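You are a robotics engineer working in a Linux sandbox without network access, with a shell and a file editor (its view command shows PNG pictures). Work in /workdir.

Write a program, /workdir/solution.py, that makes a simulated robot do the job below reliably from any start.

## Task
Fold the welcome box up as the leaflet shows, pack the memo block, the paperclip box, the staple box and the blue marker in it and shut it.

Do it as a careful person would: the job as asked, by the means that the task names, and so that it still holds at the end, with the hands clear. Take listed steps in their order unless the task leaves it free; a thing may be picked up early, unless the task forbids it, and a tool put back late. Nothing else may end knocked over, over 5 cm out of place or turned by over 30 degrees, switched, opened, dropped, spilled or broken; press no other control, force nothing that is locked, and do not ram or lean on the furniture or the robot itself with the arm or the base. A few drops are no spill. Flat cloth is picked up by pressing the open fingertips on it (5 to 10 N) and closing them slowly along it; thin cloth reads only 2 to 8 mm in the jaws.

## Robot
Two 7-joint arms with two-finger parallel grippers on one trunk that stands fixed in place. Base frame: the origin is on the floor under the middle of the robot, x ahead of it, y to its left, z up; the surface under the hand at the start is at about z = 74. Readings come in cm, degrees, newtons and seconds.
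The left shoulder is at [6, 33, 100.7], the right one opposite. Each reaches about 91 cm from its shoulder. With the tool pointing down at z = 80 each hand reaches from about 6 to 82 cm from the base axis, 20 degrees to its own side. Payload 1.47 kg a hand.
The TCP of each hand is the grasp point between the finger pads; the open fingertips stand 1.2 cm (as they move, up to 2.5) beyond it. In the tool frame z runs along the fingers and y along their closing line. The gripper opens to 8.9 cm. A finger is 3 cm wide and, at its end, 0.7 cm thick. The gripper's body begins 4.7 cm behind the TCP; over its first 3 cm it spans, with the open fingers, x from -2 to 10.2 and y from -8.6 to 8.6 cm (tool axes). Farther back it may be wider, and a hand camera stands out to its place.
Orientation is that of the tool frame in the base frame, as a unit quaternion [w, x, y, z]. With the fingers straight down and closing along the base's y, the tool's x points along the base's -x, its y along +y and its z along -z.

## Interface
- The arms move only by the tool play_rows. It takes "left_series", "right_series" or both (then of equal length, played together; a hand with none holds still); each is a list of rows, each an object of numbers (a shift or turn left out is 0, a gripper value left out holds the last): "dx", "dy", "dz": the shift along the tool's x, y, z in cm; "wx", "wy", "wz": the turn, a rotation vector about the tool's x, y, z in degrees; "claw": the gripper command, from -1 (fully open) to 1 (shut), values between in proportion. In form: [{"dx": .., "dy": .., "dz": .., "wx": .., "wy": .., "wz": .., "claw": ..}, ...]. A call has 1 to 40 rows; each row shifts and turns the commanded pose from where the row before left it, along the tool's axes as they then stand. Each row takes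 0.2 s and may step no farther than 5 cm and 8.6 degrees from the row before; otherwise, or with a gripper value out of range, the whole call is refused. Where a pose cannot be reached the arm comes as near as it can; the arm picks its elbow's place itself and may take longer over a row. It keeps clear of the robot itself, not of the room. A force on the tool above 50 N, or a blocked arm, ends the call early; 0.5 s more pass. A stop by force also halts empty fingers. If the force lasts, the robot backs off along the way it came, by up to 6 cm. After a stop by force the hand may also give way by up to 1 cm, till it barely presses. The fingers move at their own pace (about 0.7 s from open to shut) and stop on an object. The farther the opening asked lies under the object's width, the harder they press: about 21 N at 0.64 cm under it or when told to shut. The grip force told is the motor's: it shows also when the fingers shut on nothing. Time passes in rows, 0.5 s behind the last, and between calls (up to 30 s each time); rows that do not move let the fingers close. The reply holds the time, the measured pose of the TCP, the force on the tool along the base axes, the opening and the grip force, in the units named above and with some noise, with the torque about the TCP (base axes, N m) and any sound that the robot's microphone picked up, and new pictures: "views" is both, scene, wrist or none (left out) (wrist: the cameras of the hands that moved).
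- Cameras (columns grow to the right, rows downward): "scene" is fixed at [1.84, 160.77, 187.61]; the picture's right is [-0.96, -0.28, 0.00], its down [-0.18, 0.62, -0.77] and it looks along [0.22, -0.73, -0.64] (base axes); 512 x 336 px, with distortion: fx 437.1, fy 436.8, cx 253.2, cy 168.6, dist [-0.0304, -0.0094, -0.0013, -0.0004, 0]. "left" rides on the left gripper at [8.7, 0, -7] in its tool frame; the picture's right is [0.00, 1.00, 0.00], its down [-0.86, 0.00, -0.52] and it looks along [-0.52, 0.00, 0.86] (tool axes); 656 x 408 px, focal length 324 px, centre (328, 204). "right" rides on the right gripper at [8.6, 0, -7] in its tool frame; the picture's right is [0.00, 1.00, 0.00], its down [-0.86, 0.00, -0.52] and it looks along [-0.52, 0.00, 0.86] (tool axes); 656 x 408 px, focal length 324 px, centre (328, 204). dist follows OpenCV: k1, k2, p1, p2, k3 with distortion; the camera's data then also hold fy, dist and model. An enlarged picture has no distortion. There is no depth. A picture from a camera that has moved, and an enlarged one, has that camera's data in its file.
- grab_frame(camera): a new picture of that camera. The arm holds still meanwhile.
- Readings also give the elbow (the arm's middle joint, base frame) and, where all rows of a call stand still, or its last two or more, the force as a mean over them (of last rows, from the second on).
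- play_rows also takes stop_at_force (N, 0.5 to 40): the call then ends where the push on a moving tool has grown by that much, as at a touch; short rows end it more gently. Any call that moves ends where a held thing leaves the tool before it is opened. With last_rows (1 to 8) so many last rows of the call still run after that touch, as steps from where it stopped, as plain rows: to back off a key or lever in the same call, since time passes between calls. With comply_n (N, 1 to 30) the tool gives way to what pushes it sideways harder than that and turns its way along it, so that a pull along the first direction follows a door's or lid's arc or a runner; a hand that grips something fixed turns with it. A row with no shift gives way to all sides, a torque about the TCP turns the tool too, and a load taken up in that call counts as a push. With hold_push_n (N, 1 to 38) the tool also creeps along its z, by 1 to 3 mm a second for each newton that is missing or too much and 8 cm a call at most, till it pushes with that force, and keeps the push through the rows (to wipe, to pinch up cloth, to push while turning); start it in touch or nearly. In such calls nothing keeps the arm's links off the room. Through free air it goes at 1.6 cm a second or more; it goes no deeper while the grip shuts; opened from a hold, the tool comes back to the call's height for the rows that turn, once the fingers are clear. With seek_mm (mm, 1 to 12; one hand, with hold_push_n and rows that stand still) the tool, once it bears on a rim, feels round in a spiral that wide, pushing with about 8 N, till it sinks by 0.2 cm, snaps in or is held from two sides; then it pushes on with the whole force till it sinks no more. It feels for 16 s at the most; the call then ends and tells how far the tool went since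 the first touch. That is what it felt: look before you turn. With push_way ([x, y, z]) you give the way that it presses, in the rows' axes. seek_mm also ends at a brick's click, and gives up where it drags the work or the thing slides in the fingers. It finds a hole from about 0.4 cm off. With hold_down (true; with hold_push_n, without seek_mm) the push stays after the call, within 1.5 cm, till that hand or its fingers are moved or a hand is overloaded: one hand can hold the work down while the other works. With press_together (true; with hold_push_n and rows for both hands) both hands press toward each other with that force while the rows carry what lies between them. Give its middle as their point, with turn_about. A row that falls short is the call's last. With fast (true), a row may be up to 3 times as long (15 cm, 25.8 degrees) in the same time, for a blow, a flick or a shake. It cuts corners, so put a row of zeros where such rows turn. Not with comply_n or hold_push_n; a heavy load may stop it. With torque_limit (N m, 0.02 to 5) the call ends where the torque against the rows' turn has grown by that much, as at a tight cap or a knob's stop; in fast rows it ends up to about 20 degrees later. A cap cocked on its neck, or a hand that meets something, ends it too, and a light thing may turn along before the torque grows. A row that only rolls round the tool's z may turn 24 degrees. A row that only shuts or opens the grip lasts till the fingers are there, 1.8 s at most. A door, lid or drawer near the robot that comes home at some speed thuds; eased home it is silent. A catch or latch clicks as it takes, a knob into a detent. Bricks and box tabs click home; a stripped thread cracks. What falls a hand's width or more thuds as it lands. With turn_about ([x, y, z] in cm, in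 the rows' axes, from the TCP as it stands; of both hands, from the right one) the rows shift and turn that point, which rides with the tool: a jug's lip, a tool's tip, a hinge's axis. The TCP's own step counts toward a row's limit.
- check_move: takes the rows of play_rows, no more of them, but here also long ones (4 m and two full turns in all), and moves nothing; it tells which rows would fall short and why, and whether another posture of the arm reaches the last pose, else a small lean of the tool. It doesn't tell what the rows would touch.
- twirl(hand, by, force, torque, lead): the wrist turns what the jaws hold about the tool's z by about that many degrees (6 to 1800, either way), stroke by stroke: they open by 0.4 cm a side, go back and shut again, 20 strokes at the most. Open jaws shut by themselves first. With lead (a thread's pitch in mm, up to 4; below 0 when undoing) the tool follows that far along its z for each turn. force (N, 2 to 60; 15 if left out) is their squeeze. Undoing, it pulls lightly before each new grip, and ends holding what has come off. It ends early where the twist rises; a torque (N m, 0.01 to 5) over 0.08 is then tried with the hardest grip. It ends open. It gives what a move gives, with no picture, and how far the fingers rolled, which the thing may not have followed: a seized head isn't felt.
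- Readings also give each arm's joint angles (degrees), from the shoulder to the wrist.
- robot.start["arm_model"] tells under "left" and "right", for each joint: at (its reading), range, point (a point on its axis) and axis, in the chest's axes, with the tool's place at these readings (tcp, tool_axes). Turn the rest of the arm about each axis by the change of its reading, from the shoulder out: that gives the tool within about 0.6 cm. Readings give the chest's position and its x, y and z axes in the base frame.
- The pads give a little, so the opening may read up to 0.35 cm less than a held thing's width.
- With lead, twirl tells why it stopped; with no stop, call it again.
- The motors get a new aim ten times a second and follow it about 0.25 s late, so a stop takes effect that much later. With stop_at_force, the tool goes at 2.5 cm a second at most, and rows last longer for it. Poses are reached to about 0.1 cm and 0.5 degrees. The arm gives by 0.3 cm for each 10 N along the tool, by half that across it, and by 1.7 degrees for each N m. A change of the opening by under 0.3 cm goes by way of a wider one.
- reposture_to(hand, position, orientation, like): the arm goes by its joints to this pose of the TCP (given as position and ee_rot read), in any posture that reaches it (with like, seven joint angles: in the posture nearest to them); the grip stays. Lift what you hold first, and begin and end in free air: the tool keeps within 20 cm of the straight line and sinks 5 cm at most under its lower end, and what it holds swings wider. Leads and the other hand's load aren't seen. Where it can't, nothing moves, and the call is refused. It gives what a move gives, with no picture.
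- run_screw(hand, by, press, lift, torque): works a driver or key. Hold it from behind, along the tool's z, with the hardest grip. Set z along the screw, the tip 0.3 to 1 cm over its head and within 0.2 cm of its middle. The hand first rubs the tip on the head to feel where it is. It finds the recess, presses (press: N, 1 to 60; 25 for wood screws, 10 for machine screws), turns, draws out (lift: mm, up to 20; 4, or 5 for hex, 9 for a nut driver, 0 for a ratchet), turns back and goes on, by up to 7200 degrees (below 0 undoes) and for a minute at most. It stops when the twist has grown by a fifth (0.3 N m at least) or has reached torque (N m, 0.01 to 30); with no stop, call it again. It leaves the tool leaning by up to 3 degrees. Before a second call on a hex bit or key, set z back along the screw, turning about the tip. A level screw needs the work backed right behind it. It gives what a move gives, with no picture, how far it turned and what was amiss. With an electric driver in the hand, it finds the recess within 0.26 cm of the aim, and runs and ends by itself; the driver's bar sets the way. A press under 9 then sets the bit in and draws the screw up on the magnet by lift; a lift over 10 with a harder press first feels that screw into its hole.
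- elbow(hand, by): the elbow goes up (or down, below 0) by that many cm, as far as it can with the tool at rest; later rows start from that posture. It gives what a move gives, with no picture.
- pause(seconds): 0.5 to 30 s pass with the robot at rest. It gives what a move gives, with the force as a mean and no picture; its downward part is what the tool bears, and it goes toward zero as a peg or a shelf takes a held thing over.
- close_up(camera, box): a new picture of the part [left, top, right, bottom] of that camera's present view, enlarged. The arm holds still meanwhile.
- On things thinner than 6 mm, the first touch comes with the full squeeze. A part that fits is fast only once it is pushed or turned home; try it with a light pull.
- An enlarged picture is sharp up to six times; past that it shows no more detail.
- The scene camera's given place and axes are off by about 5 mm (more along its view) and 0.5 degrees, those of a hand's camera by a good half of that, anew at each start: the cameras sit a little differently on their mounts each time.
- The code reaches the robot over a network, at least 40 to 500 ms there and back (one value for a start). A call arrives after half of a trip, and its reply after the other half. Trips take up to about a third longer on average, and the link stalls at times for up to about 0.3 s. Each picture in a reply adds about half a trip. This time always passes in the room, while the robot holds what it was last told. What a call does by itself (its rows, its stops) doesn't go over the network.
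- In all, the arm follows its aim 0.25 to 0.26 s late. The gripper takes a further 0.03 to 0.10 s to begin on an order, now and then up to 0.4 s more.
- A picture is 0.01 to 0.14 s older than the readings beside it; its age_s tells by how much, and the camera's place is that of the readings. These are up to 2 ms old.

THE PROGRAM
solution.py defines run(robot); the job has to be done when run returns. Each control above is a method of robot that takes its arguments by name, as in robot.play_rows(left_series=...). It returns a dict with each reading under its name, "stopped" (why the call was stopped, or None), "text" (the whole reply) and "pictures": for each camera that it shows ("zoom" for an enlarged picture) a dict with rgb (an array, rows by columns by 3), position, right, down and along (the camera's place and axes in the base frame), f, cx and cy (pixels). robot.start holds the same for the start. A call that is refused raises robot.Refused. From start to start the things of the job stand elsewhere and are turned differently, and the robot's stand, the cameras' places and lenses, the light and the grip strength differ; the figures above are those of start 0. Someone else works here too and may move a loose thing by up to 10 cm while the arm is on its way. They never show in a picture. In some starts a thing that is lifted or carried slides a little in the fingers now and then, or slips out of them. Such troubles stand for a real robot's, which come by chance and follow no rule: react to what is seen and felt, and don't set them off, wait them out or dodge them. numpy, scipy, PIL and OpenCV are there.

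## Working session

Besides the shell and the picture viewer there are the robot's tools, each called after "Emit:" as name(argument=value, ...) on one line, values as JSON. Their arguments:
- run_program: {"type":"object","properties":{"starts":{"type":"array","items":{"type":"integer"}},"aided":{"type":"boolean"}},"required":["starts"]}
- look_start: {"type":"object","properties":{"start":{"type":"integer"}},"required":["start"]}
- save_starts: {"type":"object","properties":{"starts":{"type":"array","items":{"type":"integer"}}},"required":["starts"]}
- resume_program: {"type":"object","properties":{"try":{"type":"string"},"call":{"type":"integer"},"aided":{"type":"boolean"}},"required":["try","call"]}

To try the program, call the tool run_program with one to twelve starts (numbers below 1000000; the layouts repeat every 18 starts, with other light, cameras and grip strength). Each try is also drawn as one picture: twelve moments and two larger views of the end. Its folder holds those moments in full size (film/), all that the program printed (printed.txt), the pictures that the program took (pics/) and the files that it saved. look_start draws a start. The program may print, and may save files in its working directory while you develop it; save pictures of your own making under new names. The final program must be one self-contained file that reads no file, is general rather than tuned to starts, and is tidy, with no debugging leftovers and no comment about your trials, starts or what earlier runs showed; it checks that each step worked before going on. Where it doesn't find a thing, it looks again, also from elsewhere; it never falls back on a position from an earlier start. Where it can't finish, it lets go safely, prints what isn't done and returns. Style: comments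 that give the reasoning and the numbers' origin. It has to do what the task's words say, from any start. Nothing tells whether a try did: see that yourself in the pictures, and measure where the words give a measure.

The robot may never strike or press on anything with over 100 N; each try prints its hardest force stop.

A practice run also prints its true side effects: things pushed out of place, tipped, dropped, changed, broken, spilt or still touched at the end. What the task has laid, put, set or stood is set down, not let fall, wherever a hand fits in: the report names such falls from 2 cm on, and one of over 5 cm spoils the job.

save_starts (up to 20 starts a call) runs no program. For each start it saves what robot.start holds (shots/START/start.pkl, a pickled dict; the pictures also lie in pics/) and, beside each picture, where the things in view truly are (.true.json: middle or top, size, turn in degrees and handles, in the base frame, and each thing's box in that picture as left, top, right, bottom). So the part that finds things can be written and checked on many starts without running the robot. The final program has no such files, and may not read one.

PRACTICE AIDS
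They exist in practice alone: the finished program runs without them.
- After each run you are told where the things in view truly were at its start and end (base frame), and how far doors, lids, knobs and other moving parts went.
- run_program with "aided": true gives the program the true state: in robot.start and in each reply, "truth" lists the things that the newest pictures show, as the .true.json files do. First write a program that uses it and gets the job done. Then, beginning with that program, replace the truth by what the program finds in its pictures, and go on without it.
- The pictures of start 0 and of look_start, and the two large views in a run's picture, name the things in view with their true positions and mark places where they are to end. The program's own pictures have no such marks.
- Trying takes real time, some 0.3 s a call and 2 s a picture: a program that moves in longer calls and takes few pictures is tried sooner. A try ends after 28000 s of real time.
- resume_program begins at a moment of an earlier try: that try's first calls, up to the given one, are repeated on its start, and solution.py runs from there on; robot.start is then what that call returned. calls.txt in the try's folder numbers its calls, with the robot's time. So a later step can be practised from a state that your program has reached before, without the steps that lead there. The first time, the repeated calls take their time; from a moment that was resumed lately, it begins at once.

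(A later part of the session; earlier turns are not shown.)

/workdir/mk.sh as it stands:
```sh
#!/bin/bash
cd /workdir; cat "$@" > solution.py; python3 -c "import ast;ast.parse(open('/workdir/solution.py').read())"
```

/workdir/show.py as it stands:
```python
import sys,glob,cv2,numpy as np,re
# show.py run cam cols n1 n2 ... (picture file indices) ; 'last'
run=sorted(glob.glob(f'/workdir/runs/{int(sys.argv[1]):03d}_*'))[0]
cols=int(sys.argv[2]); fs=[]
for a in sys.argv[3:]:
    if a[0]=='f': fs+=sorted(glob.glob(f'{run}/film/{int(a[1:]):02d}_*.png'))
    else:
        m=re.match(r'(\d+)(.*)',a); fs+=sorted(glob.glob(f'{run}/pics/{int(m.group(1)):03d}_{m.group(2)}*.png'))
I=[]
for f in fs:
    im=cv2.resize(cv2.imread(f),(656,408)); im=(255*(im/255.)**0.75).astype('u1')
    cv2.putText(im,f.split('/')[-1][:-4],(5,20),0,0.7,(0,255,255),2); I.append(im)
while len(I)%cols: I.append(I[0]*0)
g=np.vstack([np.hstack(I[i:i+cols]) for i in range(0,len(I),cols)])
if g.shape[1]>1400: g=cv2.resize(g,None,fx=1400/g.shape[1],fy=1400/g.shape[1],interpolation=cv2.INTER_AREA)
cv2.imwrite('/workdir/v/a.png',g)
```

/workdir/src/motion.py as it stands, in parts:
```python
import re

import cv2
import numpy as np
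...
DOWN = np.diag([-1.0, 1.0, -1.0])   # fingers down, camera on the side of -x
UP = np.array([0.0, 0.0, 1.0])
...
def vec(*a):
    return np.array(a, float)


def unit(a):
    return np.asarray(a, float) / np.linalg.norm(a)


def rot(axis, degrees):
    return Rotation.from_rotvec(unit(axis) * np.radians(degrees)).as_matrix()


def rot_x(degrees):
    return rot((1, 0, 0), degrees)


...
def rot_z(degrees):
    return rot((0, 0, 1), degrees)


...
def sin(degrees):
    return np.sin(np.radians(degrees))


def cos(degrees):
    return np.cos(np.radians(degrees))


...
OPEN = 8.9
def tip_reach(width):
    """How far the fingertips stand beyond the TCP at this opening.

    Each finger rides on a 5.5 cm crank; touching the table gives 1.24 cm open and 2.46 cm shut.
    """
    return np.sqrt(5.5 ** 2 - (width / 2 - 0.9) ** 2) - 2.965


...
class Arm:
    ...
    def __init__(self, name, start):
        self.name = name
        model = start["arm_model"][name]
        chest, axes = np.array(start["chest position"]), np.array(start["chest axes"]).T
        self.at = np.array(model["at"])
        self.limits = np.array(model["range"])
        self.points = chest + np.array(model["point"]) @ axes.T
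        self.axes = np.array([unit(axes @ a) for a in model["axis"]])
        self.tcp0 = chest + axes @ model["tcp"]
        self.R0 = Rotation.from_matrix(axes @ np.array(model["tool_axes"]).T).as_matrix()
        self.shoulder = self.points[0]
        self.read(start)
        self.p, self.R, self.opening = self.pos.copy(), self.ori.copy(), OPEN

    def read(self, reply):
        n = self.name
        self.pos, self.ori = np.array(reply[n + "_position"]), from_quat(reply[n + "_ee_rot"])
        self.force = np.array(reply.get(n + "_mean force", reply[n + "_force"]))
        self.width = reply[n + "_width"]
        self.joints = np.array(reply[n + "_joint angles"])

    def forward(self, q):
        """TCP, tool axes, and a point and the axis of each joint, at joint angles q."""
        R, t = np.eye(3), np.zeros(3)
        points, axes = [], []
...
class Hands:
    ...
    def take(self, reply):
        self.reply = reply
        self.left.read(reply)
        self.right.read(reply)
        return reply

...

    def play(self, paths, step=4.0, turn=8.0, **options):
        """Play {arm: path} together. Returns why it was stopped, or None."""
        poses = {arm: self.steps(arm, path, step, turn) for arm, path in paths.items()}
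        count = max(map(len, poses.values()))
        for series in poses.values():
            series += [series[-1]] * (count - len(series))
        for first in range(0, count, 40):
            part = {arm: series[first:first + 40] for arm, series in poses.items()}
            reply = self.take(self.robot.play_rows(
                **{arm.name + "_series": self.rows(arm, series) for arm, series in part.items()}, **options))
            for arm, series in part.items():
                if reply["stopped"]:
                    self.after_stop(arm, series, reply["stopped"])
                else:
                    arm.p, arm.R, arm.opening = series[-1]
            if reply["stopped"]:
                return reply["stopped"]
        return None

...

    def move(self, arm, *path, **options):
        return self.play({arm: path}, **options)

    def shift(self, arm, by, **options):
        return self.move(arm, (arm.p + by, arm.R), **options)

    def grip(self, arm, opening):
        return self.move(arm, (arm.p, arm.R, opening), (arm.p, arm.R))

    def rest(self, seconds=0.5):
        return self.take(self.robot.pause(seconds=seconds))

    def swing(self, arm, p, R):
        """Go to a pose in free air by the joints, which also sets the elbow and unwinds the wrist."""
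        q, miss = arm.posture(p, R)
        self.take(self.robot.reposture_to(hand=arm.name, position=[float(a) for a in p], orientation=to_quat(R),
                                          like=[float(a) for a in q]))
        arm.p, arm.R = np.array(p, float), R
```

View /workdir/start0/pics/000_scene.png

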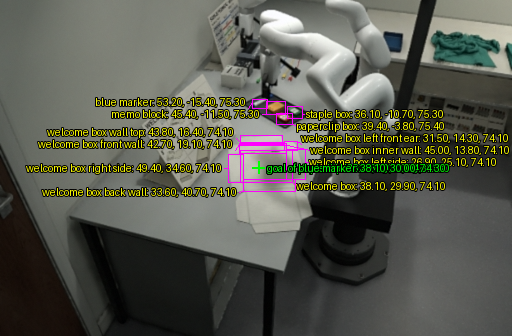

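```bash
cd /workdir && ls runs v pics start0/pics; ls runs/015_start6 runs/015_start6/pics runs/015_start6/film; cat runs/015_start6/out.txt
```

```text
pics:

runs:
002_start2
003_start2
004_start6
005_start6
006_start6
007_start6
008_start6
009_start6
010_start6
011_start6
012_start6
013_start6
014_start6
015_start6

start0/pics:
000_left.json
000_left.png
000_right.json
000_right.png
000_scene.json
000_scene.png

v:
a.png
b.png
c.png
d.png
runs/015_start6:
calls.txt
film
film.png
log.pkl
out.txt
pics
printed.txt
solution.py

runs/015_start6/film:
00_0s.png
01_7s.png
02_19s.png
03_24s.png
04_35s.png
05_41s.png
06_53s.png
07_59s.png
08_72s.png
09_81s.png
10_119s.png
11_121s.png

runs/015_start6/pics:
000_left.json
000_left.png
000_right.json
000_right.png
000_scene.json
000_scene.png
014_left.json
014_left.png
015_left.json
015_left.png
017_left.json
017_left.png
018_left.json
018_left.png
019_left.json
019_left.png
021_left.json
021_left.png
022_left.json
022_left.png
023_left.json
023_left.png
024_left.json
024_left.png
026_left.json
026_left.png
027_left.json
027_left.png
028_left.json
028_left.png
029_left.json
029_left.png
030_left.json
030_left.png
033_left.json
033_left.png
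035_left.json
035_left.png
038_left.json
038_left.png
039_left.json
039_left.png
042_left.json
042_left.png
043_left.json
043_left.png
046_left.json
046_left.png
047_left.json
047_left.png
050_left.json
050_left.png
051_left.json
051_left.png
054_left.json
054_left.png
057_left.json
057_left.png
060_left.json
060_left.png
064_right.json
064_right.png
066_right.json
066_right.png
8 table [-15.12   0.18   0.01] [-15.56   6.77   0.02] [0.1 0.3 0.2] [-8. -3. 28.] 0.0 [45.6, 6.1, 74.1] 0
10 push [-14.42   0.27   0.01] [-14.76   6.86   0.03] [-7.   0.6  1.8] [-6. -2. 29.] -0.0 [45.9, 6.2, 74.1] 0
11 -5 [-14.28   0.32   0.52] [-14.66   6.89   0.02] [-8.4  1.1  2.4] [-5. -1. 30.] 5.5 [46.0, 6.3, 74.1] 0
12 -3.5 [-14.15   0.32   0.91] [-14.53   6.85   0.  ] [-8.1  0.4  2. ] [-5. -1. 29.] 8.5 [46.1, 6.3, 74.1] 0
13 -4 [-14.13   0.35   0.91] [-14.09   6.89   0.02] [-7.8 -0.2  1.8] [-5. -2. 29.] 8.3 [46.1, 6.3, 74.1] 0
14 -3 [-14.14   0.42   0.92] [-13.86   6.94  -0.  ] [-9.4  1.9  3.4] [-3. -1. 28.] 8.1 [46.3, 6.3, 74.1] 0
15 8.5 [-14.1    0.38  -0.02] [-13.77   6.97  -0.02] [-9.2  3.   4. ] [-3. -0. 28.] 7.8 [46.3, 6.3, 74.1] 0
16 3 [-13.89   0.27  -0.04] [-13.81   6.87   0.01] [-8.9  1.7  3.2] [-3. -0. 30.] 7.5 [46.4, 6.4, 74.1] 0
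17 0 [-13.86   0.36   0.04] [-13.77   6.96   0.1 ] [-8.   1.4 -1.4] [-3. -1. 30.] 7.7 [46.4, 6.4, 74.1] 0
18 1 [-13.79   0.37   0.3 ] [-13.71   6.97   0.36] [-8.   1.2 -2.1] [-3. -1. 30.] 10.8 [46.4, 6.4, 74.1] 0
19 2 [-13.72   0.41   0.57] [-13.64   7.     0.65] [-7.7  0.4 -2.6] [-3. -0. 29.] 13.7 [46.4, 6.4, 74.1] 0
20 3 [-13.61   0.38   0.9 ] [-13.54   6.98   0.98] [-8.1  0.5 -2.9] [-3. -0. 29.] 17.8 [46.4, 6.4, 74.1] 0
21 4 [-13.51   0.38   1.24] [-13.42   6.98   1.32] [-7.9  0.4 -2.3] [-3. -0. 29.] 21.6 [46.4, 6.4, 74.1] 0
22 5 [-13.39   0.39   1.49] [-13.3    6.99   1.57] [-7.1  0.6 -2.3] [-3. -1. 29.] 24.9 [46.5, 6.4, 74.1] 0
23 6 [-13.22   0.38   1.86] [-13.13   6.98   1.92] [-7.1  1.2 -1.9] [-3. -1. 29.] 29.2 [46.5, 6.4, 74.1] 0
25 40 [-13.34   0.03   2.36] [-13.35   6.63   2.36] [-0.2 -0.1  0.1] [-3. -1. 29.] 9.1 [46.5, 6.4, 74.1] 0
27 50 [-12.72   0.01   2.84] [-12.72   6.61   2.84] [ 0.1  0.1 -0.1] [-3. -0. 29.] 9.1 [46.5, 6.4, 74.1] 0
29 70 [-11.19   0.03   3.49] [-11.2    6.63   3.49] [ 0.3 -0.1  0.2] [-3. -1. 29.] 9.1 [46.5, 6.4, 74.1] 0
30   back [-14.17   0.08   0.45] [-14.18   6.68   0.47] [ 0.8 -0.7 -0.2] [-4. -1. 30.] 7.2 [46.5, 6.4, 74.1] 0
32 90 [-9.43  0.08  4.05] [-9.43  6.68  4.05] [-0.1  0.2  0.3] [-1. -1. 29.] 10.5 [46.9, 6.5, 74.1] 0
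33   back [-14.17   0.     0.54] [-14.18   6.6    0.54] [-0.6 -0.3 -0.2] [-1. -1. 30.] 10.5 [46.9, 6.5, 74.1] 0
35 110 [-11.79   0.06   2.06] [-11.59   6.66   2.1 ] [ 0.2 -0.  -0.3] [-0. -1.  3.] 9.4 [48.1, 6.7, 74.1] 0
36   back [-14.7    0.21   0.29] [-14.71   6.81   0.32] [0.4 0.4 0.6] [-0. -1.  3.] 9.4 [48.1, 6.7, 74.1] 0
38 130 [-7.46  0.26  3.  ] [-7.47  6.86  3.03] [ 0.3 -0.  -0.1] [ 0. -1.  3.] 9.4 [48.1, 6.7, 74.1] 0
39   back [-14.81   0.31   0.19] [-14.81   6.91   0.22] [ 0.3  0.  -0.9] [-0. -1.  3.] 8.7 [48.1, 6.7, 74.1] 0
41 150 [-6.58  0.26  1.93] [-6.59  6.86  1.96] [ 0.2  0.2 -0. ] [ 0. -0.  4.] 10.3 [50.9, 6.5, 74.1] 0
42   back [-14.73   0.32   0.18] [-14.74   6.92   0.21] [-0.3 -0.   0. ] [ 1. -1.  3.] 10.3 [50.9, 6.5, 74.1] 0
44 5s [-14.69   0.35   0.18] [-14.7    6.95   0.21] [ 0.1 -0.  -0.2] [ 0. -0.  3.] 10.3 [50.9, 6.5, 74.1] 0
46 35s [-14.69   0.35   0.18] [-14.7    6.95   0.21] [ 0.1 -0.3  0.4] [ 0. -0.  4.] 10.3 [50.9, 6.5, 74.1] 0
49 press [ 0.38 -6.38 -0.56] [ 6.97 -6.46 -0.39] [-2.9 -1.   8.9] [-3. -1.  9.] 10.3 [50.9, 6.5, 74.1] 0
50 drag [-1.15 -6.33 -0.85] [ 5.44 -6.42 -0.53] [3.4 0.7 7.7] [3. 1. 8.] 10.3 [50.6, 6.4, 74.1] 0
51 drag [-2.99 -6.29 -0.93] [ 3.6  -6.41 -0.55] [ 5.  -0.3 10.2] [ 5. -0. 10.] 10.3 [49.6, 6.1, 74.1] 0
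```

```bash
cd /workdir && ls runs/002_start2/pics runs/003_start2/pics; python3 -c "
import json
d=json.load(open('shots/0/pics/000_left.true.json'))
print(json.dumps(d)[:3000])
"
```

```text
runs/002_start2/pics:
000_left.json
000_left.png
000_right.json
000_right.png
000_scene.json
000_scene.png
001_left.json
001_left.png
001_scene.json
001_scene.png
002_zoom.json
002_zoom.png
003_zoom.json
003_zoom.png
004_zoom.json
004_zoom.png
005_zoom.json
005_zoom.png
006_zoom.json
006_zoom.png
007_zoom.json
007_zoom.png
008_left.json
008_left.png
008_scene.json
008_scene.png

runs/003_start2/pics:
000_left.json
000_left.png
000_right.json
000_right.png
000_scene.json
000_scene.png
001_left.json
001_left.png
002_left.json
002_left.png
003_left.json
003_left.png
005_left.json
005_left.png
006_left.json
006_left.png
007_left.json
007_left.png
009_left.json
009_left.png
{"time_s": 0.0, "things": [{"name": "welcome box", "centre": [38.1, 29.9, 74.1], "size": [19.3, 18.3, 0.3], "yaw": 23.0, "tilt": 0, "foot_top_z": [74.0, 74.3], "box": [253, 0, 457, 182]}, {"name": "memo block", "centre": [45.4, -11.5, 75.3], "size": [5.1, 7.6, 1.8], "yaw": -31.0, "tilt": 0, "foot_top_z": [74.4, 76.2], "box": [0, 115, 74, 181]}, {"name": "welcome box inside", "top": [38.1, 30.0, 74.3], "size": [16.6, 14.6], "yaw": 23.0}, {"name": "paperclip box", "centre": [39.4, -3.8, 75.4], "size": [4.0, 6.0, 2.0], "yaw": -115.0, "tilt": 0, "foot_top_z": [74.4, 76.4], "box": [50, 67, 100, 133]}, {"name": "staple box", "centre": [36.1, -10.7, 75.3], "size": [3.6, 6.6, 1.8], "yaw": -122.0, "tilt": 0, "foot_top_z": [74.4, 76.2], "box": [0, 36, 29, 106]}, {"name": "blue marker", "centre": [53.2, -15.4, 75.3], "size": [1.8, 1.8, 12.6], "yaw": 153.0, "tilt": 90, "foot_top_z": [74.2, 76.4], "box": [7, 189, 84, 225]}, {"name":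 "green plug", "centre": [61.1, -34.6, 74.6], "size": [1.4, 1.2, 5.2], "yaw": 0.0, "tilt": 90, "foot_top_z": [74.0, 75.2]}, {"name": "black plug", "centre": [57.2, -36.8, 74.6], "size": [1.4, 1.2, 4.8], "yaw": 0.0, "tilt": 90, "foot_top_z": [74.0, 75.2]}, {"name": "blue marker cap", "centre": [51.0, -19.6, 75.3], "size": [1.8, 1.8, 4.6], "yaw": 153.0, "tilt": 90, "foot_top_z": [74.2, 76.4], "box": [0, 184, 14, 201]}, {"name": "welcome box front wall", "centre": [42.7, 19.1, 74.1], "moves": "turns", "axis": [-0.92, -0.39, 0.0], "pivot": [41.7, 21.4, 74.1], "now": -0.0, "shut_open": [90.0, 0.0], "box": [213, 37, 323, 196]}, {"name": "welcome box wall top", "centre": [43.8, 16.4, 74.1], "moves": "turns", "axis": [-0.92, -0.39, 0.0], "pivot": [43.7, 16.7, 74.1], "now": -0.0, "shut_open": [90.0, 0.0], "box": [210, 60, 289, 195]}, {"name": "welcome box left side", "centre": [26.9, 25.1, 74.1], "moves": "turns", "axis": [-0.39, 0.92, 0.0], "pivot": [29.3, 26.1, 74.1], "now": 0.0, "shut_open": [90.0, 0.0], "box": [239, 0, 326, 35]}, {"name": "welcome box left front ear", "centre": [31.5, 14.3, 74.1], "handles": [[33.3, 12.6, 74.1]], "moves": "turns", "axis": [-0.92, -0.39, 0.0], "pivot": [30.3, 16.9, 74.1], "now": -0.0, "shut_open": [90.0, 0.0], "box": [189, 0, 254, 56]}, {"name": "welcome box inner wall", "centre": [45.0, 13.8, 74.1], "handles": [[45.6, 12.2, 74.1]], "moves": "turns", "axis": [-0.92, -0.39, 0.0], "pivot": [44.0, 16.1, 74.1], "now": -0.0, "shut_open": [90.0, 0.0], "box": [176, 62, 285, 205]}, {"name": "welcome box right side", "centre": [49.4, 34.6, 74.1], "moves": "turns", "axis": [0.39, -0.92, 0.0], "pivot": [47.0, 33.6, 74.1], "now": 0.0, "shut_open": [90.0, 0.0], "box": [326, 132, 463, 210]}, {"name": "welcome box back wall", "centre": [33.6, 40.7, 74.1], "moves":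 "turns", "axis": [0.92, 0.39, 0.0], "pivot": [34.6, 38.3, 74.1], "now": -0.0, "shut_open": [90.0, 0.0], "box": [427, 0, 499, 131]}]}
```

View /workdir/runs/015_start6/film.png

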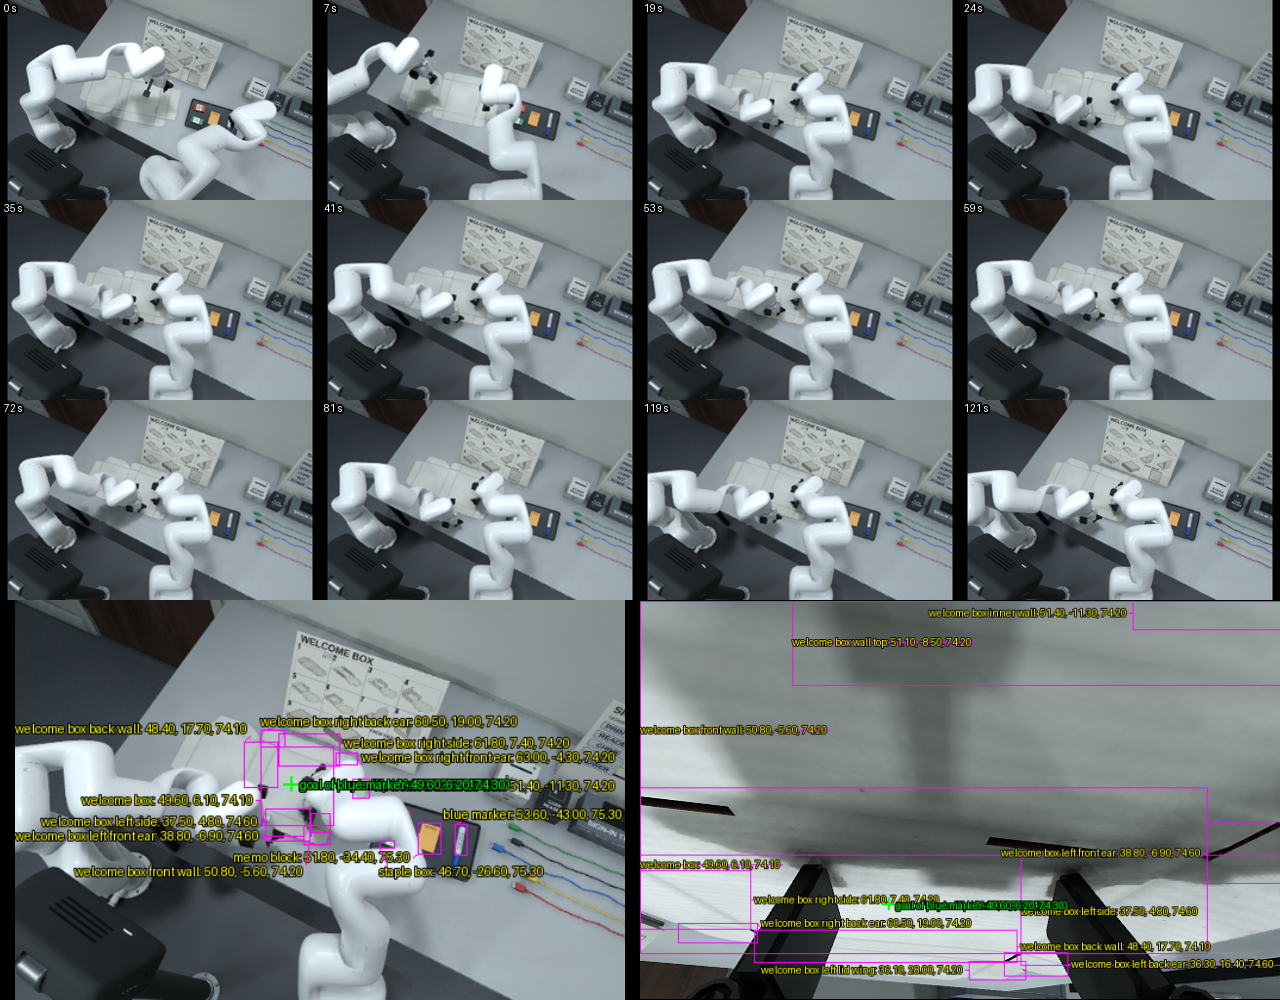

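```bash
cd /workdir && python3 show.py 2 2 1left 2 3 4 5 6
```

```text
(no output)
```

View /workdir/v/a.png

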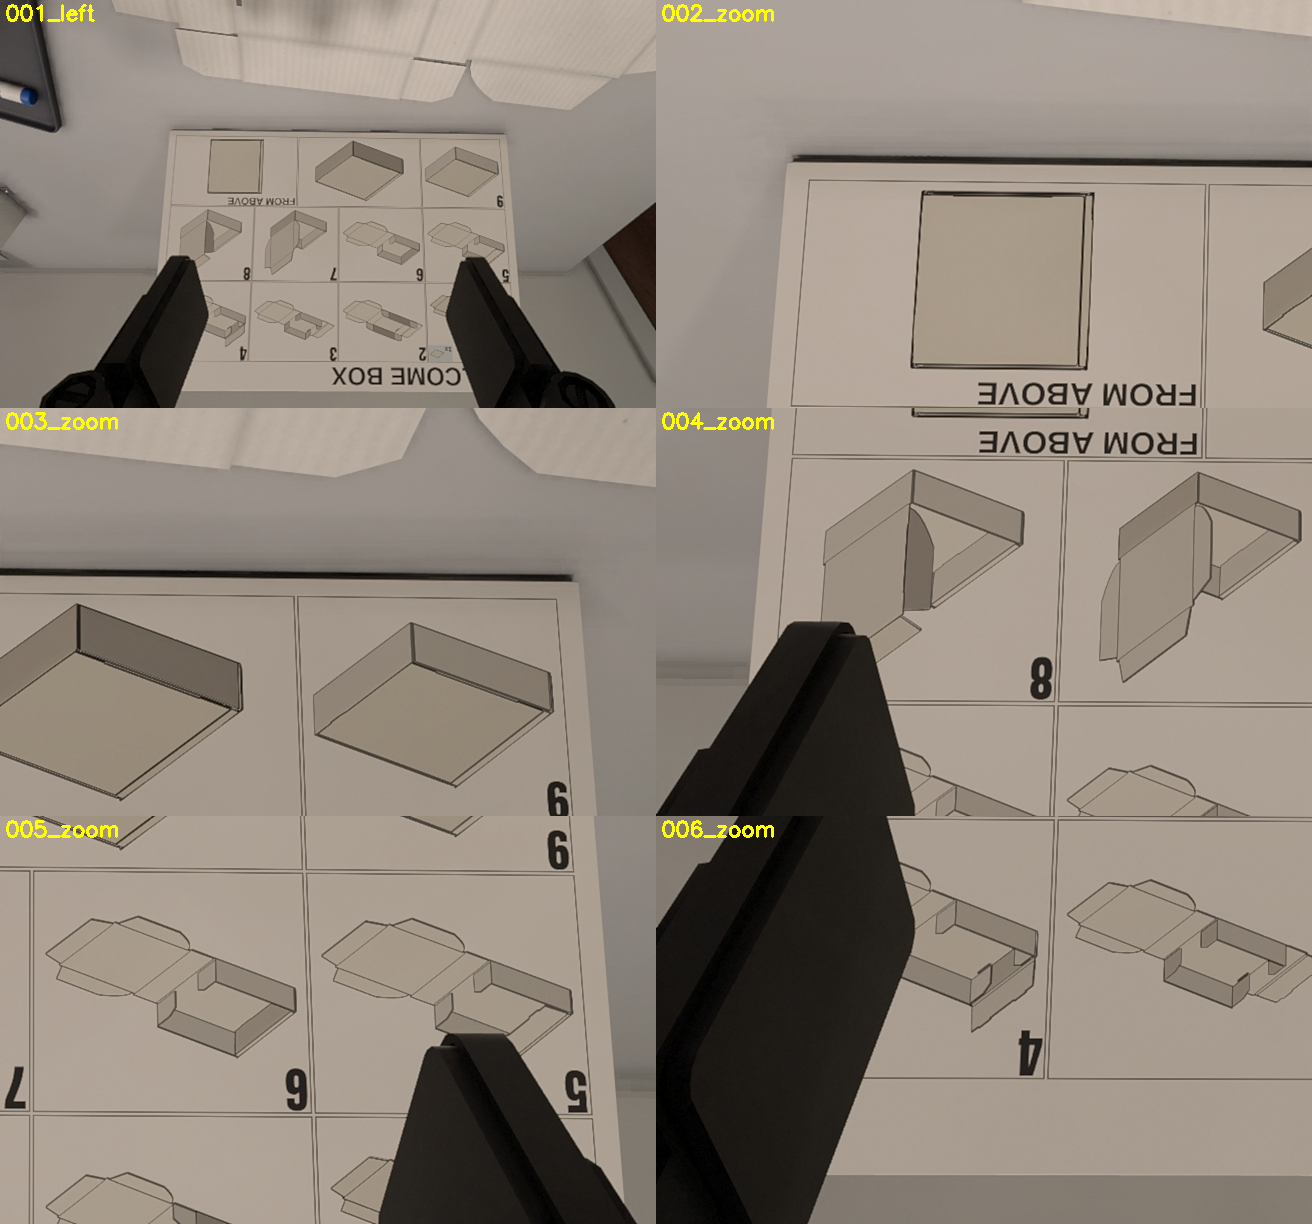

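```bash
cd /workdir && cat > lay.py <<'E'
import json,glob,pickle,numpy as np
np.set_printoptions(suppress=True,precision=1,linewidth=200)
def things(s):
    T={}
    for f in glob.glob(f'/workdir/shots/{s}/pics/*.true.json'):
        for t in json.load(open(f))['things']: T[t['name']]=t
    return T
if __name__=='__main__':
  for s in range(18):
    T=things(s); b=T.get('welcome box')
    if not b: print(s,list(T)); continue
    c=np.array(b['centre'][:2]); a=np.radians(b['yaw']); B=np.array([[np.cos(a),-np.sin(a)],[np.sin(a),np.cos(a)]])
    o=f"{s} box {c} {b['yaw']} "
    for n,t in T.items():
        if 'leaflet' in n or 'tray' in n or 'sheet' in n or 'memo' in n: o+=f"| {n} {B.T@(np.array(t['centre'][:2])-c)} z{t['centre'][2]} yaw {t['yaw']-b['yaw']} {t['size']} t{t['tilt']} "
    print(o)
  st=pickle.load(open('/workdir/shots/0/start.pkl','rb')); print(st['arm_model']['left']); print(st['arm_model']['right']['range'])
E
python3 lay.py
```

```text
0 box [38.1 29.9] 23.0 | memo block [ -9.5 -41. ] z75.3 yaw -54.0 [5.1, 7.6, 1.8] t0 
1 box [45.7 18.2] 3.0 | memo block [  7.3 -37.5] z75.3 yaw -21.0 [5.1, 7.6, 1.8] t0 | stationery tray [  6.9 -37.4] z74.7 yaw -109.0 [17.0, 28.0, 1.4] t0 
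2 box [40.1 21.3] -7.0 | memo block [  9.1 -35.4] z75.3 yaw -20.0 [5.1, 7.6, 1.8] t0 | stationery tray [  8.7 -35.2] z74.7 yaw -108.0 [17.0, 28.0, 1.4] t0 | welcome box leaflet [29.6  3.9] z87.3 yaw -83.0 [42.0, 19.3, 26.5] t0 
3 box [40.   8.8] 13.0 | memo block [ -2.8 -40.6] z75.3 yaw -127.0 [5.1, 7.6, 1.8] t0 | welcome box leaflet [28.1  0.5] z87.3 yaw -102.0 [42.0, 19.3, 26.5] t0 
4 box [45.8 22.1] 10.0 | memo block [  5.2 -40.1] z75.3 yaw -92.0 [5.1, 7.6, 1.8] t0 | stationery tray [  5.2 -39.6] z74.7 yaw -180.0 [17.0, 28.0, 1.4] t0 
5 box [43.2 22.4] -8.0 | memo block [ 11.4 -40.9] z75.3 yaw -3.0 [5.1, 7.6, 1.8] t0 | welcome box leaflet [27.6  2.5] z87.3 yaw -81.0 [42.0, 19.3, 26.5] t0 
6 box [45.5  6.1] 15.0 | memo block [ -4.4 -40.8] z75.3 yaw -98.0 [5.1, 7.6, 1.8] t0 | stationery tray [ -4.4 -40.2] z74.7 yaw -186.0 [17.0, 28.0, 1.4] t0 
7 box [49.1  7.3] 17.0 | memo block [-16.4 -36.8] z75.3 yaw -69.0 [5.1, 7.6, 1.8] t0 | stationery tray [-16.6 -36.3] z74.7 yaw -157.0 [17.0, 28.0, 1.4] t0 
8 box [38.3 21.5] -20.0 | memo block [ 11.2 -41.7] z75.3 yaw -108.0 [5.1, 7.6, 1.8] t0 | welcome box leaflet [33.1  0.8] z87.3 yaw -87.0 [42.0, 19.3, 26.5] t0 | stationery tray [ 11.3 -41.2] z74.7 yaw 164.0 [17.0, 28.0, 1.4] t0 
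9 box [39.  11.4] 12.0 | memo block [ -5.1 -39.3] z75.3 yaw 26.0 [5.1, 7.6, 1.8] t0 | welcome box leaflet [30.4 -2.5] z87.3 yaw -98.0 [42.0, 19.3, 26.5] t0 
10 box [40.9 15.9] -6.0 | memo block [ 17.3 -37.1] z75.3 yaw 165.0 [5.1, 7.6, 1.8] t0 | welcome box leaflet [26.   4.9] z87.3 yaw -90.0 [42.0, 19.3, 26.5] t0 
11 box [40.8 19.8] -17.0 | memo block [  6.2 -41.4] z75.3 yaw 87.0 [5.1, 7.6, 1.8] t0 | welcome box leaflet [29.9 -2. ] z87.3 yaw -86.0 [42.0, 19.3, 26.5] t0 | stationery tray [  6.2 -41.9] z74.7 yaw -1.0 [17.0, 28.0, 1.4] t0 
12 box [48.9 20.3] -8.0 | memo block [ 13.2 -33.8] z75.3 yaw -164.0 [5.1, 7.6, 1.8] t0 | stationery tray [ 13.7 -33.6] z74.7 yaw 108.0 [17.0, 28.0, 1.4] t0 
13 box [41.1 -0.6] 12.0 | memo block [  6.5 -34.3] z75.3 yaw -192.0 [5.1, 7.6, 1.8] t0 | stationery tray [  7.  -34.3] z74.7 yaw 80.0 [17.0, 28.0, 1.4] t0 
14 box [45.5 22.4] -11.0 | memo block [  9.5 -53.3] z75.3 yaw 114.0 [5.1, 7.6, 1.8] t0 
15 box [56.7 21.8] 1.0 | memo block [  3.8 -45.1] z75.3 yaw -46.0 [5.1, 7.6, 1.8] t0 | stationery tray [  3.5 -44.7] z74.7 yaw -134.0 [17.0, 28.0, 1.4] t0 
16 box [51.  27.9] 1.0 | memo block [ -7.2 -47.6] z75.3 yaw -99.0 [5.1, 7.6, 1.8] t0 | stationery tray [ -7.1 -47.1] z74.7 yaw 173.0 [17.0, 28.0, 1.4] t0 
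17 box [48.1 29.4] -7.0 | memo block [  4.8 -41.2] z75.3 yaw -165.0 [5.1, 7.6, 1.8] t0 | stationery tray [  5.2 -41.1] z74.7 yaw 107.0 [17.0, 28.0, 1.4] t0 
{'at': [71.63, -42.39, -40.33, 124.92, -25.85, 89.94, -140.41], 'range': [[-175.0, 175.0], [-116.0, 118.0], [-175.0, 175.0], [-3.0, 181.0], [-175.0, 175.0], [-95.0, 178.0], [-175.0, 175.0]], 'point': [[6.0, 33.0, 0.0], [6.0, 33.0, 0.0], [-0.22, 51.75, 21.64], [3.93, 50.01, 24.34], [32.49, 30.79, 31.27], [32.49, 30.79, 31.27], [38.34, 25.95, 21.57]], 'axis': [[0.0, 0.0, -1.0], [0.9491, 0.3151, 0.0], [0.2124, -0.6399, -0.7386], [0.5729, 0.6938, -0.4363], [-0.7707, 0.6372, 0.0013], [0.6372, 0.7707, -0.0004], [0.0004, 0.0001, 1.0]], 'slides': [False, False, False, False, False, False, False], 'tcp': [38.34, 25.94, 6.59], 'tool_axes': [[-1.0, -0.0002, 0.0004], [-0.0002, 1.0, -0.0001], [-0.0004, -0.0001, -1.0]]}
[[-175.0, 175.0], [-116.0, 118.0], [-175.0, 175.0], [-3.0, 181.0], [-175.0, 175.0], [-95.0, 178.0], [-175.0, 175.0]]
```

```bash
cd /workdir && python3 - <<'E'
import re
s=open('src/motion.py').read()
s=s.replace("import re\n\nimport cv2","import cv2")
s=s.replace('''        self.read(start)
        self.p, self.R, self.opening = self.pos.copy(), self.ori.copy(), OPEN
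''','''        self.opening = OPEN
        self.read(start)
''')
s=s.replace('''        self.joints = np.array(reply[n + "_joint angles"])
''','''        self.joints = np.array(reply[n + "_joint angles"])
        # Rows count from the commanded pose, which force control and stops shift unseen. It is
        # the measured pose less the arm's give: 0.03 cm/N along the tool, half of that across it.
        self.p, self.R = self.pos - self.ori @ (vec(0.015, 0.015, 0.03) * (self.ori.T @ self.force)), self.ori
''')
a=s.index("            for arm, series in part.items():\n                if reply"); b=s.index("    def move(self")
s=s[:a]+'''            for arm, series in part.items():
                arm.opening = series[-1][2]
            if reply["stopped"]:
                return reply["stopped"]
        return None

'''+s[b:]
s=s.replace('''        arm.p, arm.R = np.array(p, float), R
''','')
s=s.replace('''    def play(self, paths, step=4.0, turn=8.0, **options):
        """Play {arm: path} together. Returns why it was stopped, or None."""
''','''    def play(self, paths, step=4.0, turn=8.0, push=None, **options):
        """Play {arm: path} together, pressing with the force vector `push` if given.

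        Returns why it was stopped, or None.
        """
''')
s=s.replace('''            reply = self.take(self.robot.play_rows(''','''            if push is not None:
                options.update(hold_push_n=float(np.linalg.norm(push)),
                               push_way=[float(a) for a in next(iter(paths)).R.T @ unit(push)])
            reply = self.take(self.robot.play_rows(''')
open('src/motion.py','w').write(s)
E
cat > src/blank.py <<'E'


# ---------------------------------------------------------------- the blank
# Measured on the flat blank, in cm. The origin is on the table under the middle of the base, u
# points away from the robot and v to its left, where the lid is. Creases lie at half the thickness.

CARD = 0.3
HALF_U, HALF_V = 9.65, 9.15     # the base, from crease to crease
WALL = 5.05                     # a wall, from its crease to its edge
EAR_V = 8.85                    # the ears' creases
INNER_END, LID_START, LID_END, FLAP_END = 19.75, 14.3, 31.63, 35.9
WING_U = 9.2


def mirrored(half):
    """An outline from its half at u > 0."""
    return half + [(-u, v) for u, v in half[::-1]]


def make_panels():
    """name: (parent, a point of the crease, the way from the crease to the edge, outline)."""
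    panels = {
        "base": (None, (0, 0), (0, 0), mirrored([(9.65, -9.15), (9.65, 9.15)])),
        "front wall": ("base", (0, -9.15), (0, -1), mirrored([(9.65, -14.2), (9.65, -9.15)])),
        "wall top": ("front wall", (0, -14.2), (0, -1), mirrored([(9.2, -14.9), (9.2, -14.2)])),
        "inner wall": ("wall top", (0, -14.9), (0, -1), mirrored([(9.0, -19.75), (9.2, -14.9)])),
        "back wall": ("base", (0, 9.15), (0, 1), mirrored([(9.65, 9.15), (9.65, 14.3)])),
        "lid": ("back wall", (0, 14.3), (0, 1), mirrored([(9.2, 14.3), (9.2, 31.63)])),
        "flap": ("lid", (0, 31.63), (0, 1), mirrored([(8.7, 31.63), (7.5, 35.9)])),
    }
    for side, s in (("near", -1), ("far", 1)):
        def placed(outline, t=1):
            return [(s * u, t * v) for u, v in outline][::s * t]
        panels[side + " side"] = ("base", (s * 9.65, 0), (s, 0),
                                  placed([(9.65, -8.85), (14.7, -8.85), (14.7, 8.85), (9.65, 8.85)]))
        panels[side + " wing"] = ("lid", (s * 9.2, 23), (s, 0),
                                  placed([(9.2, 15.0), (11.7, 16.6), (13.4, 19.7), (13.4, 29.4), (9.2, 30.9)]))
        for end, t in (("front", -1), ("back", 1)):
            panels[f"{side} {end} ear"] = (side + " side", (s * 12.2, t * 8.85), (0, t),
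                                           placed([(10.0, 8.85), (14.5, 8.85), (14.5, 13.2), (13.0, 14.7), (10.0, 14.7)], t))
    return panels


PANELS = make_panels()


class Box:
    """Where the box lies and how far each crease is folded (degrees)."""

    def __init__(self, centre, yaw):
        self.centre, self.yaw = np.array(centre, float), yaw
        self.angle = {name: 0.0 for name in PANELS}

    @property
    def axes(self):
        return rot_z(self.yaw)

    def at(self, u, v, z=0.0):
        return self.centre + self.axes @ vec(u, v, z)

    def local(self, p):
        return (p - self.centre) @ self.axes

    def frame(self, name):
        """Turn and shift that take a point of the flat panel to the base frame."""
        parent, (u, v), out, _ = PANELS[name]
        if parent is None:
            return self.axes, self.centre
        R, t = self.frame(parent)
        hinge, fold = vec(u, v, CARD / 2), rot(np.cross(vec(*out, 0), UP), self.angle[name])
        return R @ fold, t + R @ (hinge - fold @ hinge)
E
cat > src/dev.py <<'E'

# ---- dev only
import pickle
TN={'left side':'near side','right side':'far side','lid flap':'flap','left lid wing':'near wing','right lid wing':'far wing','left front ear':'near front ear','left back ear':'near back ear','right front ear':'far front ear','right back ear':'far back ear'}
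class Spy:
    def __init__(s,robot):
        s._r=robot; s.start=robot.start; s.Refused=robot.Refused; s.log=[]; s.n=0; s.tag=''; s.truth={}; s.fresh={}
        s._see(robot.start)
    def _see(s,r):
        if r.get('pictures'):
            s.fresh={}
            for t in r.get('truth') or []:
                n=t['name'].replace('welcome box ',''); n=TN.get(n,n); s.truth[n]=t; s.fresh[n]=t
    def __getattr__(s,name):
        f=getattr(s._r,name)
        def g(**kw):
            r=f(**kw); s.n+=1; s._see(r)
            s.log.append(dict(n=s.n,name=name,tag=s.tag,kw=kw,r=r))
            if r.get('stopped') and 'stop_at_force' not in kw: P('   !',s.n,r['stopped'][:150])
            for w in ('click','thud','short'):
                if w in r['text']: P('   *',s.n,r['text'][max(0,r['text'].index(w)-60):][:160].replace('\n',' '))
            return r
        return g
    def save(s): pickle.dump(s.log,open('log.pkl','wb'))
def angles(spy):
    sh=lambda n:''.join(w[0] for w in n.split()).upper() if ' ' in n else n
    T=spy.fresh
    return ' '.join(f"{sh(n)}={t['now']:.0f}" for n,t in T.items() if 'now' in t and abs(t['now'])>0.5)+''.join(f" box{t['centre']},{t['yaw']},{t['tilt']}" for n,t in T.items() if n=='welcome box')
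def true_box(spy,box=None):
    t=spy.truth['welcome box']
    b=box or Box((0,0,74),0)
    b.centre=vec(*t['centre'][:2],74); b.yaw=t['yaw']
    for n,t in spy.truth.items():
        if n in PANELS and 'now' in t: b.angle[n]=t['now']
    return b
_out=open('out.txt','w')
def P(*a): print(*a,file=_out,flush=True)
np.set_printoptions(suppress=True,precision=2,linewidth=200)
E
cat > src/e2.py <<'E'

class Job(Hands):
    def __init__(self, robot):
        super().__init__(robot)
        self.box = true_box(robot)

    def look(self, arm, tag=''):
        self.robot.grab_frame(camera=arm.name)
        true_box(self.robot, self.box)
        P(self.robot.n, tag, angles(self.robot), 'tcp', self.box.local(arm.pos), 'F', np.round(self.box.axes.T @ arm.force, 1))

    def hold(self, arm, u, v, force=30.0, lean=25.0, opening=6.0):
        s = 1 if arm is self.right else -1
        R = self.box.axes @ rot_x(s * lean) @ rot_z(s * 90) @ DOWN
        tip = vec(1.5, 0, tip_reach(opening))
        p = self.box.at(u, v, CARD) - R @ tip
        self.move(arm, (vec(*arm.p[:2], max(arm.p[2], p[2] + 7)), arm.R), (p + 7 * UP, R, opening), (p + 0.8 * UP, R))
        self.shift(arm, -1.8 * UP, stop_at_force=3)
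        self.move(arm, *[(arm.p, arm.R)] * 10, push=-force * UP, hold_down=True)

    def lift_edge(self, arm, edge, inward, R0, opening, force):
        """Returns the path; fingers' side faces toward the edge."""
        x = 1.5 * np.sign(inward @ R0[:, 0])
        along = np.cross(UP, inward)
        y = (opening / 2 + 0.3) * np.sign(along @ R0[:, 1])
        a, b = vec(x, -y, tip_reach(opening)), vec(x, y, tip_reach(opening))
        R = rot_z(4) @ R0
        p = edge + R0 @ vec(0, -y, 0) - 0.7 * inward - R @ a
        self.move(arm, (vec(*arm.p[:2], max(arm.p[2], p[2] + 8)), arm.R), (p + 8 * UP, R, opening), (p + 0.8 * UP, R))
        self.shift(arm, -1.2 * UP, stop_at_force=2)
        P('table', self.box.local(arm.pos + arm.ori @ a), self.box.local(arm.pos + arm.ori @ b))
        p, R = arm.pos + 0.03 * UP + 0.4 * inward, arm.R
        path = [(p, R)] * 6
        roll = np.degrees(0.98 / (opening + 0.6))
        for tip, axis, angle, rows in ((b, inward, -roll, 6), (a, UP, -7, 5), (b, inward, roll, 3), (b, UP, 3, 2)):
            for _ in range(rows):
                turn = rot(axis, angle / rows)
                p, R = p + R @ tip - turn @ R @ tip, turn @ R
                path.append((p, R))
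        return path

    def fold_side(self, name):
        box, arm = self.box, self.left
        s = PANELS[name][2][0]
        inward = box.axes @ vec(-s, 0, 0)
        R0 = box.axes @ rot_z(90 - 90 * s) @ DOWN
        path = self.lift_edge(arm, box.at(s * (HALF_U + WALL), 3.5), inward, R0, 6.0, 9)
        p, R = path[-1]
        for a in np.linspace(8, 62, 15)[1:]:
            path.append((p + WALL * ((cos(8) - cos(a)) * inward + (sin(a) - sin(8)) * UP), R))
        self.move(arm, *path, push=9 * inward)
        self.look(arm, 'lifted')
        tip = vec(1.5, 0, tip_reach(6.0))
        T = lambda d, z: (box.at(s * (HALF_U - d), 3.5, z) - R0 @ tip, R0)
        self.move(arm, T(-5, 3.0)); self.look(arm, 'back')
        for a in (90, 100, 106):
            self.move(arm, T(-0.15 / sin(a) - 3.85 * cos(a) / sin(a), 4.0), step=0.6); self.rest(); self.look(arm, a)
            self.move(arm, T(-3.5, 4.0), step=1); self.look(arm, 'back')
        self.shift(arm, 5 * UP)

    def drag(self, by):
        box, arm = self.box, self.right
        R = box.axes @ rot_x(15) @ rot_z(90) @ DOWN
        self.shift(arm, 8 * UP)
        p = box.at(-HALF_U, -2, 4.5)
        self.move(arm, (p + 5 * UP, R, 4.0), (p, R))
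        self.grip(arm, 0)
        self.shift(arm, box.axes @ by, step=1)
        self.grip(arm, 4)
        self.shift(arm, 5 * UP)

def run(robot):
    robot=Spy(robot); j=Job(robot); L,R=j.left,j.right; box=j.box
    try:
        j.swing(L,box.at(-12,14,24),box.axes@rot_z(180)@DOWN)
        j.swing(R,box.at(0,-16,22),box.axes@rot_z(90)@DOWN)
        j.hold(R,0,-6)
        j.look(L,'held')
        j.fold_side('near side')
        j.move(L,(box.at(0,16,24),L.R))
        j.drag(vec(-4,2.5,0)); j.look(R,'dragged')
        j.hold(R,0,-6)
        j.swing(L,box.at(12,12,24),box.axes@DOWN); j.look(L,'held'); P(L.joints)
        j.fold_side('far side'); P(L.joints)
    finally: robot.save()
E
./mk.sh src/motion.py src/blank.py src/dev.py src/e2.py
```

```text
(no output)
```

Emit:
run_program(starts=[6], aided=true)

```text
start 6: the program ran to its end; ended at 93 s after 63 calls; force stops 0; side effects: pack is still touched; picture: runs/016_start6/film.png
truly, at the start (base frame, cm): welcome box middle [45.5, 6.1, 74.1], turned 15.0 degrees; memo block middle [51.8, -34.4, 75.3], turned -83.0 degrees; welcome box inside top [45.5, 6.2, 74.3], turned 15.0 degrees; paperclip box middle [54.1, -24.9, 75.4], turned -167.0 degrees; staple box middle [46.7, -26.6, 75.3], turned -174.0 degrees; blue marker middle [53.6, -43.0, 75.3], turned 102.0 degrees; blue marker cap middle [48.9, -43.9, 75.3], turned 102.0 degrees; welcome box front wall middle [48.6, -5.3, 74.1], turned to -0.0 degrees (shut 90.0, open 0.0); welcome box wall top middle [49.3, -8.0, 74.1], turned to -0.0 degrees (shut 90.0, open 0.0); welcome box inner wall middle [50.0, -10.8, 74.1], turned to -0.0 degrees (shut 90.0, open 0.0); welcome box left front ear middle [36.8, -8.4, 74.1],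 turned to -0.0 degrees (shut 90.0, open 0.0); welcome box left side middle [33.7, 2.9, 74.1], turned to 0.0 degrees (shut 90.0, open 0.0); welcome box right front ear middle [60.4, -2.1, 74.1], turned to -0.0 degrees (shut 90.0, open 0.0); stationery tray middle [51.7, -33.9, 74.7], turned -171.0 degrees; blue plug middle [58.3, -52.8, 74.6], turned 0.0 degrees; welcome box right side middle [57.3, 9.2, 74.1], turned to 0.0 degrees (shut 90.0, open 0.0)
truly, at the end (base frame, cm): welcome box middle [45.6, 6.1, 74.1], turned 12.0 degrees; memo block middle [51.8, -34.4, 75.3], turned -83.0 degrees; welcome box inside top [45.6, 6.3, 74.3], turned 12.0 degrees; staple box middle [46.7, -26.6, 75.3], turned -174.0 degrees; blue marker middle [53.6, -43.0, 75.3], turned 102.0 degrees; welcome box front wall middle [48.1, -5.3, 74.2], turned to 0.1 degrees (shut 90.0, open 0.0); welcome box wall top middle [48.7, -8.1, 74.2], turned to -0.0 degrees (shut 90.0, open 0.0); welcome box right side middle [57.2, 8.7, 75.4], turned to 30.5 degrees (shut 90.0, open 0.0); welcome box inner wall middle [49.3, -10.9, 74.2], turned to -0.0 degrees (shut 90.0, open 0.0); welcome box right back ear middle [54.7, 20.1, 75.4], turned to 0.0 degrees (shut 90.0, open 0.0); welcome box right front ear middle [59.7, -2.8, 75.4], turned to 0.1 degrees (shut 90.0, open 0.0); welcome box left side middle [33.7, 3.6, 74.8], turned to 14.9 degrees (shut 90.0, open 0.0); welcome box left front ear middle [36.2, -7.9, 74.8], turned to 0.0 degrees (shut 90.0, open 0.0); welcome box back wall middle [43.1, 17.6, 74.1], turned to 0.0 degrees (shut 90.0, open 0.0); welcome box leaflet middle [74.7, -1.5, 87.3], turned -87.0 degrees; welcome box left back ear middle [31.3, 15.0, 74.8], turned to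 0.1 degrees (shut 90.0, open 0.0)
truly, parts that move: welcome box front wall turns from 90 (shut) to 0 (open) degrees: -0 at the start, -0 to 0.2 on the way, 0.1 at the end; welcome box wall top turns from 90 (shut) to 0 (open) degrees: -0 at the start, -0 to -0 on the way, -0 at the end; welcome box inner wall turns from 90 (shut) to 0 (open) degrees: -0 at the start, -0 to -0 on the way, -0 at the end; welcome box left front ear turns from 90 (shut) to 0 (open) degrees: -0 at the start, -0 to -0 on the way, 0 at the end; welcome box left side turns from 90 (shut) to 0 (open) degrees: 0 at the start, 0 to 48.1 on the way, 14.9 at the end; welcome box right front ear turns from 90 (shut) to 0 (open) degrees: -0 at the start, -0 to 0.1 on the way, 0.1 at the end; welcome box right side turns from 90 (shut) to 0 (open) degrees: 0 at the start, 0 to 66.3 on the way, 30.5 at the end; welcome box left back ear turns from 90 (shut) to 0 (open) degrees: 0 at the start, 0 to 0.1 on the way, 0.1 at the end
```

```bash
cd /workdir && cat $(ls -d runs/*|tail -1)/out.txt
```

```text
6 held  box[45.6, 6.1, 74.1],15.0,0 tcp [-12.14  14.07  24.02] F [ 0.2  0.1 -0.2]
table [-15.21   0.12   0.02] [-15.7    6.7    0.01]
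10 lifted NS=48 box[46.5, 6.4, 74.1],13.0,0 tcp [-14.59   2.94   5.86] F [-7.8  0.8  1.9]
12 back NS=20 box[46.6, 6.4, 74.1],13.0,0 tcp [-16.04   3.54   5.32] F [ 0.6 -0.2 -0.5]
15 90 NS=20 box[46.6, 6.4, 74.1],13.0,0 tcp [-11.18   3.33   6.03] F [-0.1  0.2  0.2]
17 back NS=20 box[46.6, 6.4, 74.1],13.0,0 tcp [-14.56   3.36   6.16] F [ 0.1 -0.3  0.2]
20 100 NS=20 box[46.6, 6.4, 74.1],13.0,0 tcp [-10.82   3.48   6.2 ] F [-0.  -0.1  0. ]
22 back NS=20 box[46.6, 6.4, 74.1],13.0,0 tcp [-14.5    3.37   6.13] F [ 0.5  0.2 -0.9]
25 106 NS=20 box[46.6, 6.4, 74.1],13.0,0 tcp [-10.39   3.46   5.99] F [-0.  -0.2  0.1]
27 back NS=20 box[46.6, 6.4, 74.1],13.0,0 tcp [-14.6    3.48   6.15] F [-0.1 -0.1  0.1]
   ! 30 stopped in row 2 (right hand): the held thing left the tool; the commanded pose is now the measured one
36 dragged NS=15 box[45.6, 6.0, 74.1],12.0,0 tcp [-12.79   0.06   9.17] F [ 0.1 -0.5  0.8]
41 held NS=15 box[45.6, 6.0, 74.1],12.0,0 tcp [11.96 11.94 23.97] F [-0.3  0.3 -0.2]
[  17.9    6.3   -3.2  107.3    0.1   66.4 -153.5]
table [15.25  6.86  0.  ] [15.68  0.27  0.04]
45 lifted FS=66 NS=15 box[45.5, 6.1, 74.1],12.0,0 tcp [13.3   3.64  5.96] F [ 4.4  1.4 -1.2]
47 back FS=30 NS=15 box[45.5, 6.1, 74.1],12.0,0 tcp [16.07  3.44  5.02] F [ 0.4 -0.3  0.2]
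50 90 FS=30 NS=15 box[45.6, 6.1, 74.1],12.0,0 tcp [11.1   3.5   6.21] F [-0.  -0.1  0.3]
52 back FS=30 NS=15 box[45.6, 6.1, 74.1],12.0,0 tcp [14.73  3.47  6.14] F [-0.3 -0.5 -0.2]
55 100 FS=30 NS=15 box[45.6, 6.1, 74.1],12.0,0 tcp [10.63  3.47  6.08] F [ 0.  -0.1  0.2]
57 back FS=30 NS=15 box[45.6, 6.1, 74.1],12.0,0 tcp [14.6   3.56  6.17] F [0.  0.5 0.5]
60 106 FS=30 NS=15 box[45.6, 6.1, 74.1],12.0,0 tcp [10.16  3.38  6.07] F [ 0.1 -0.1  0.1]
62 back FS=30 NS=15 box[45.6, 6.1, 74.1],12.0,0 tcp [14.63  3.59  6.16] F [ 0.7 -0.2  0.7]
[  15.4   26.     6.3  102.4   -3.4   51.7 -144.6]
```

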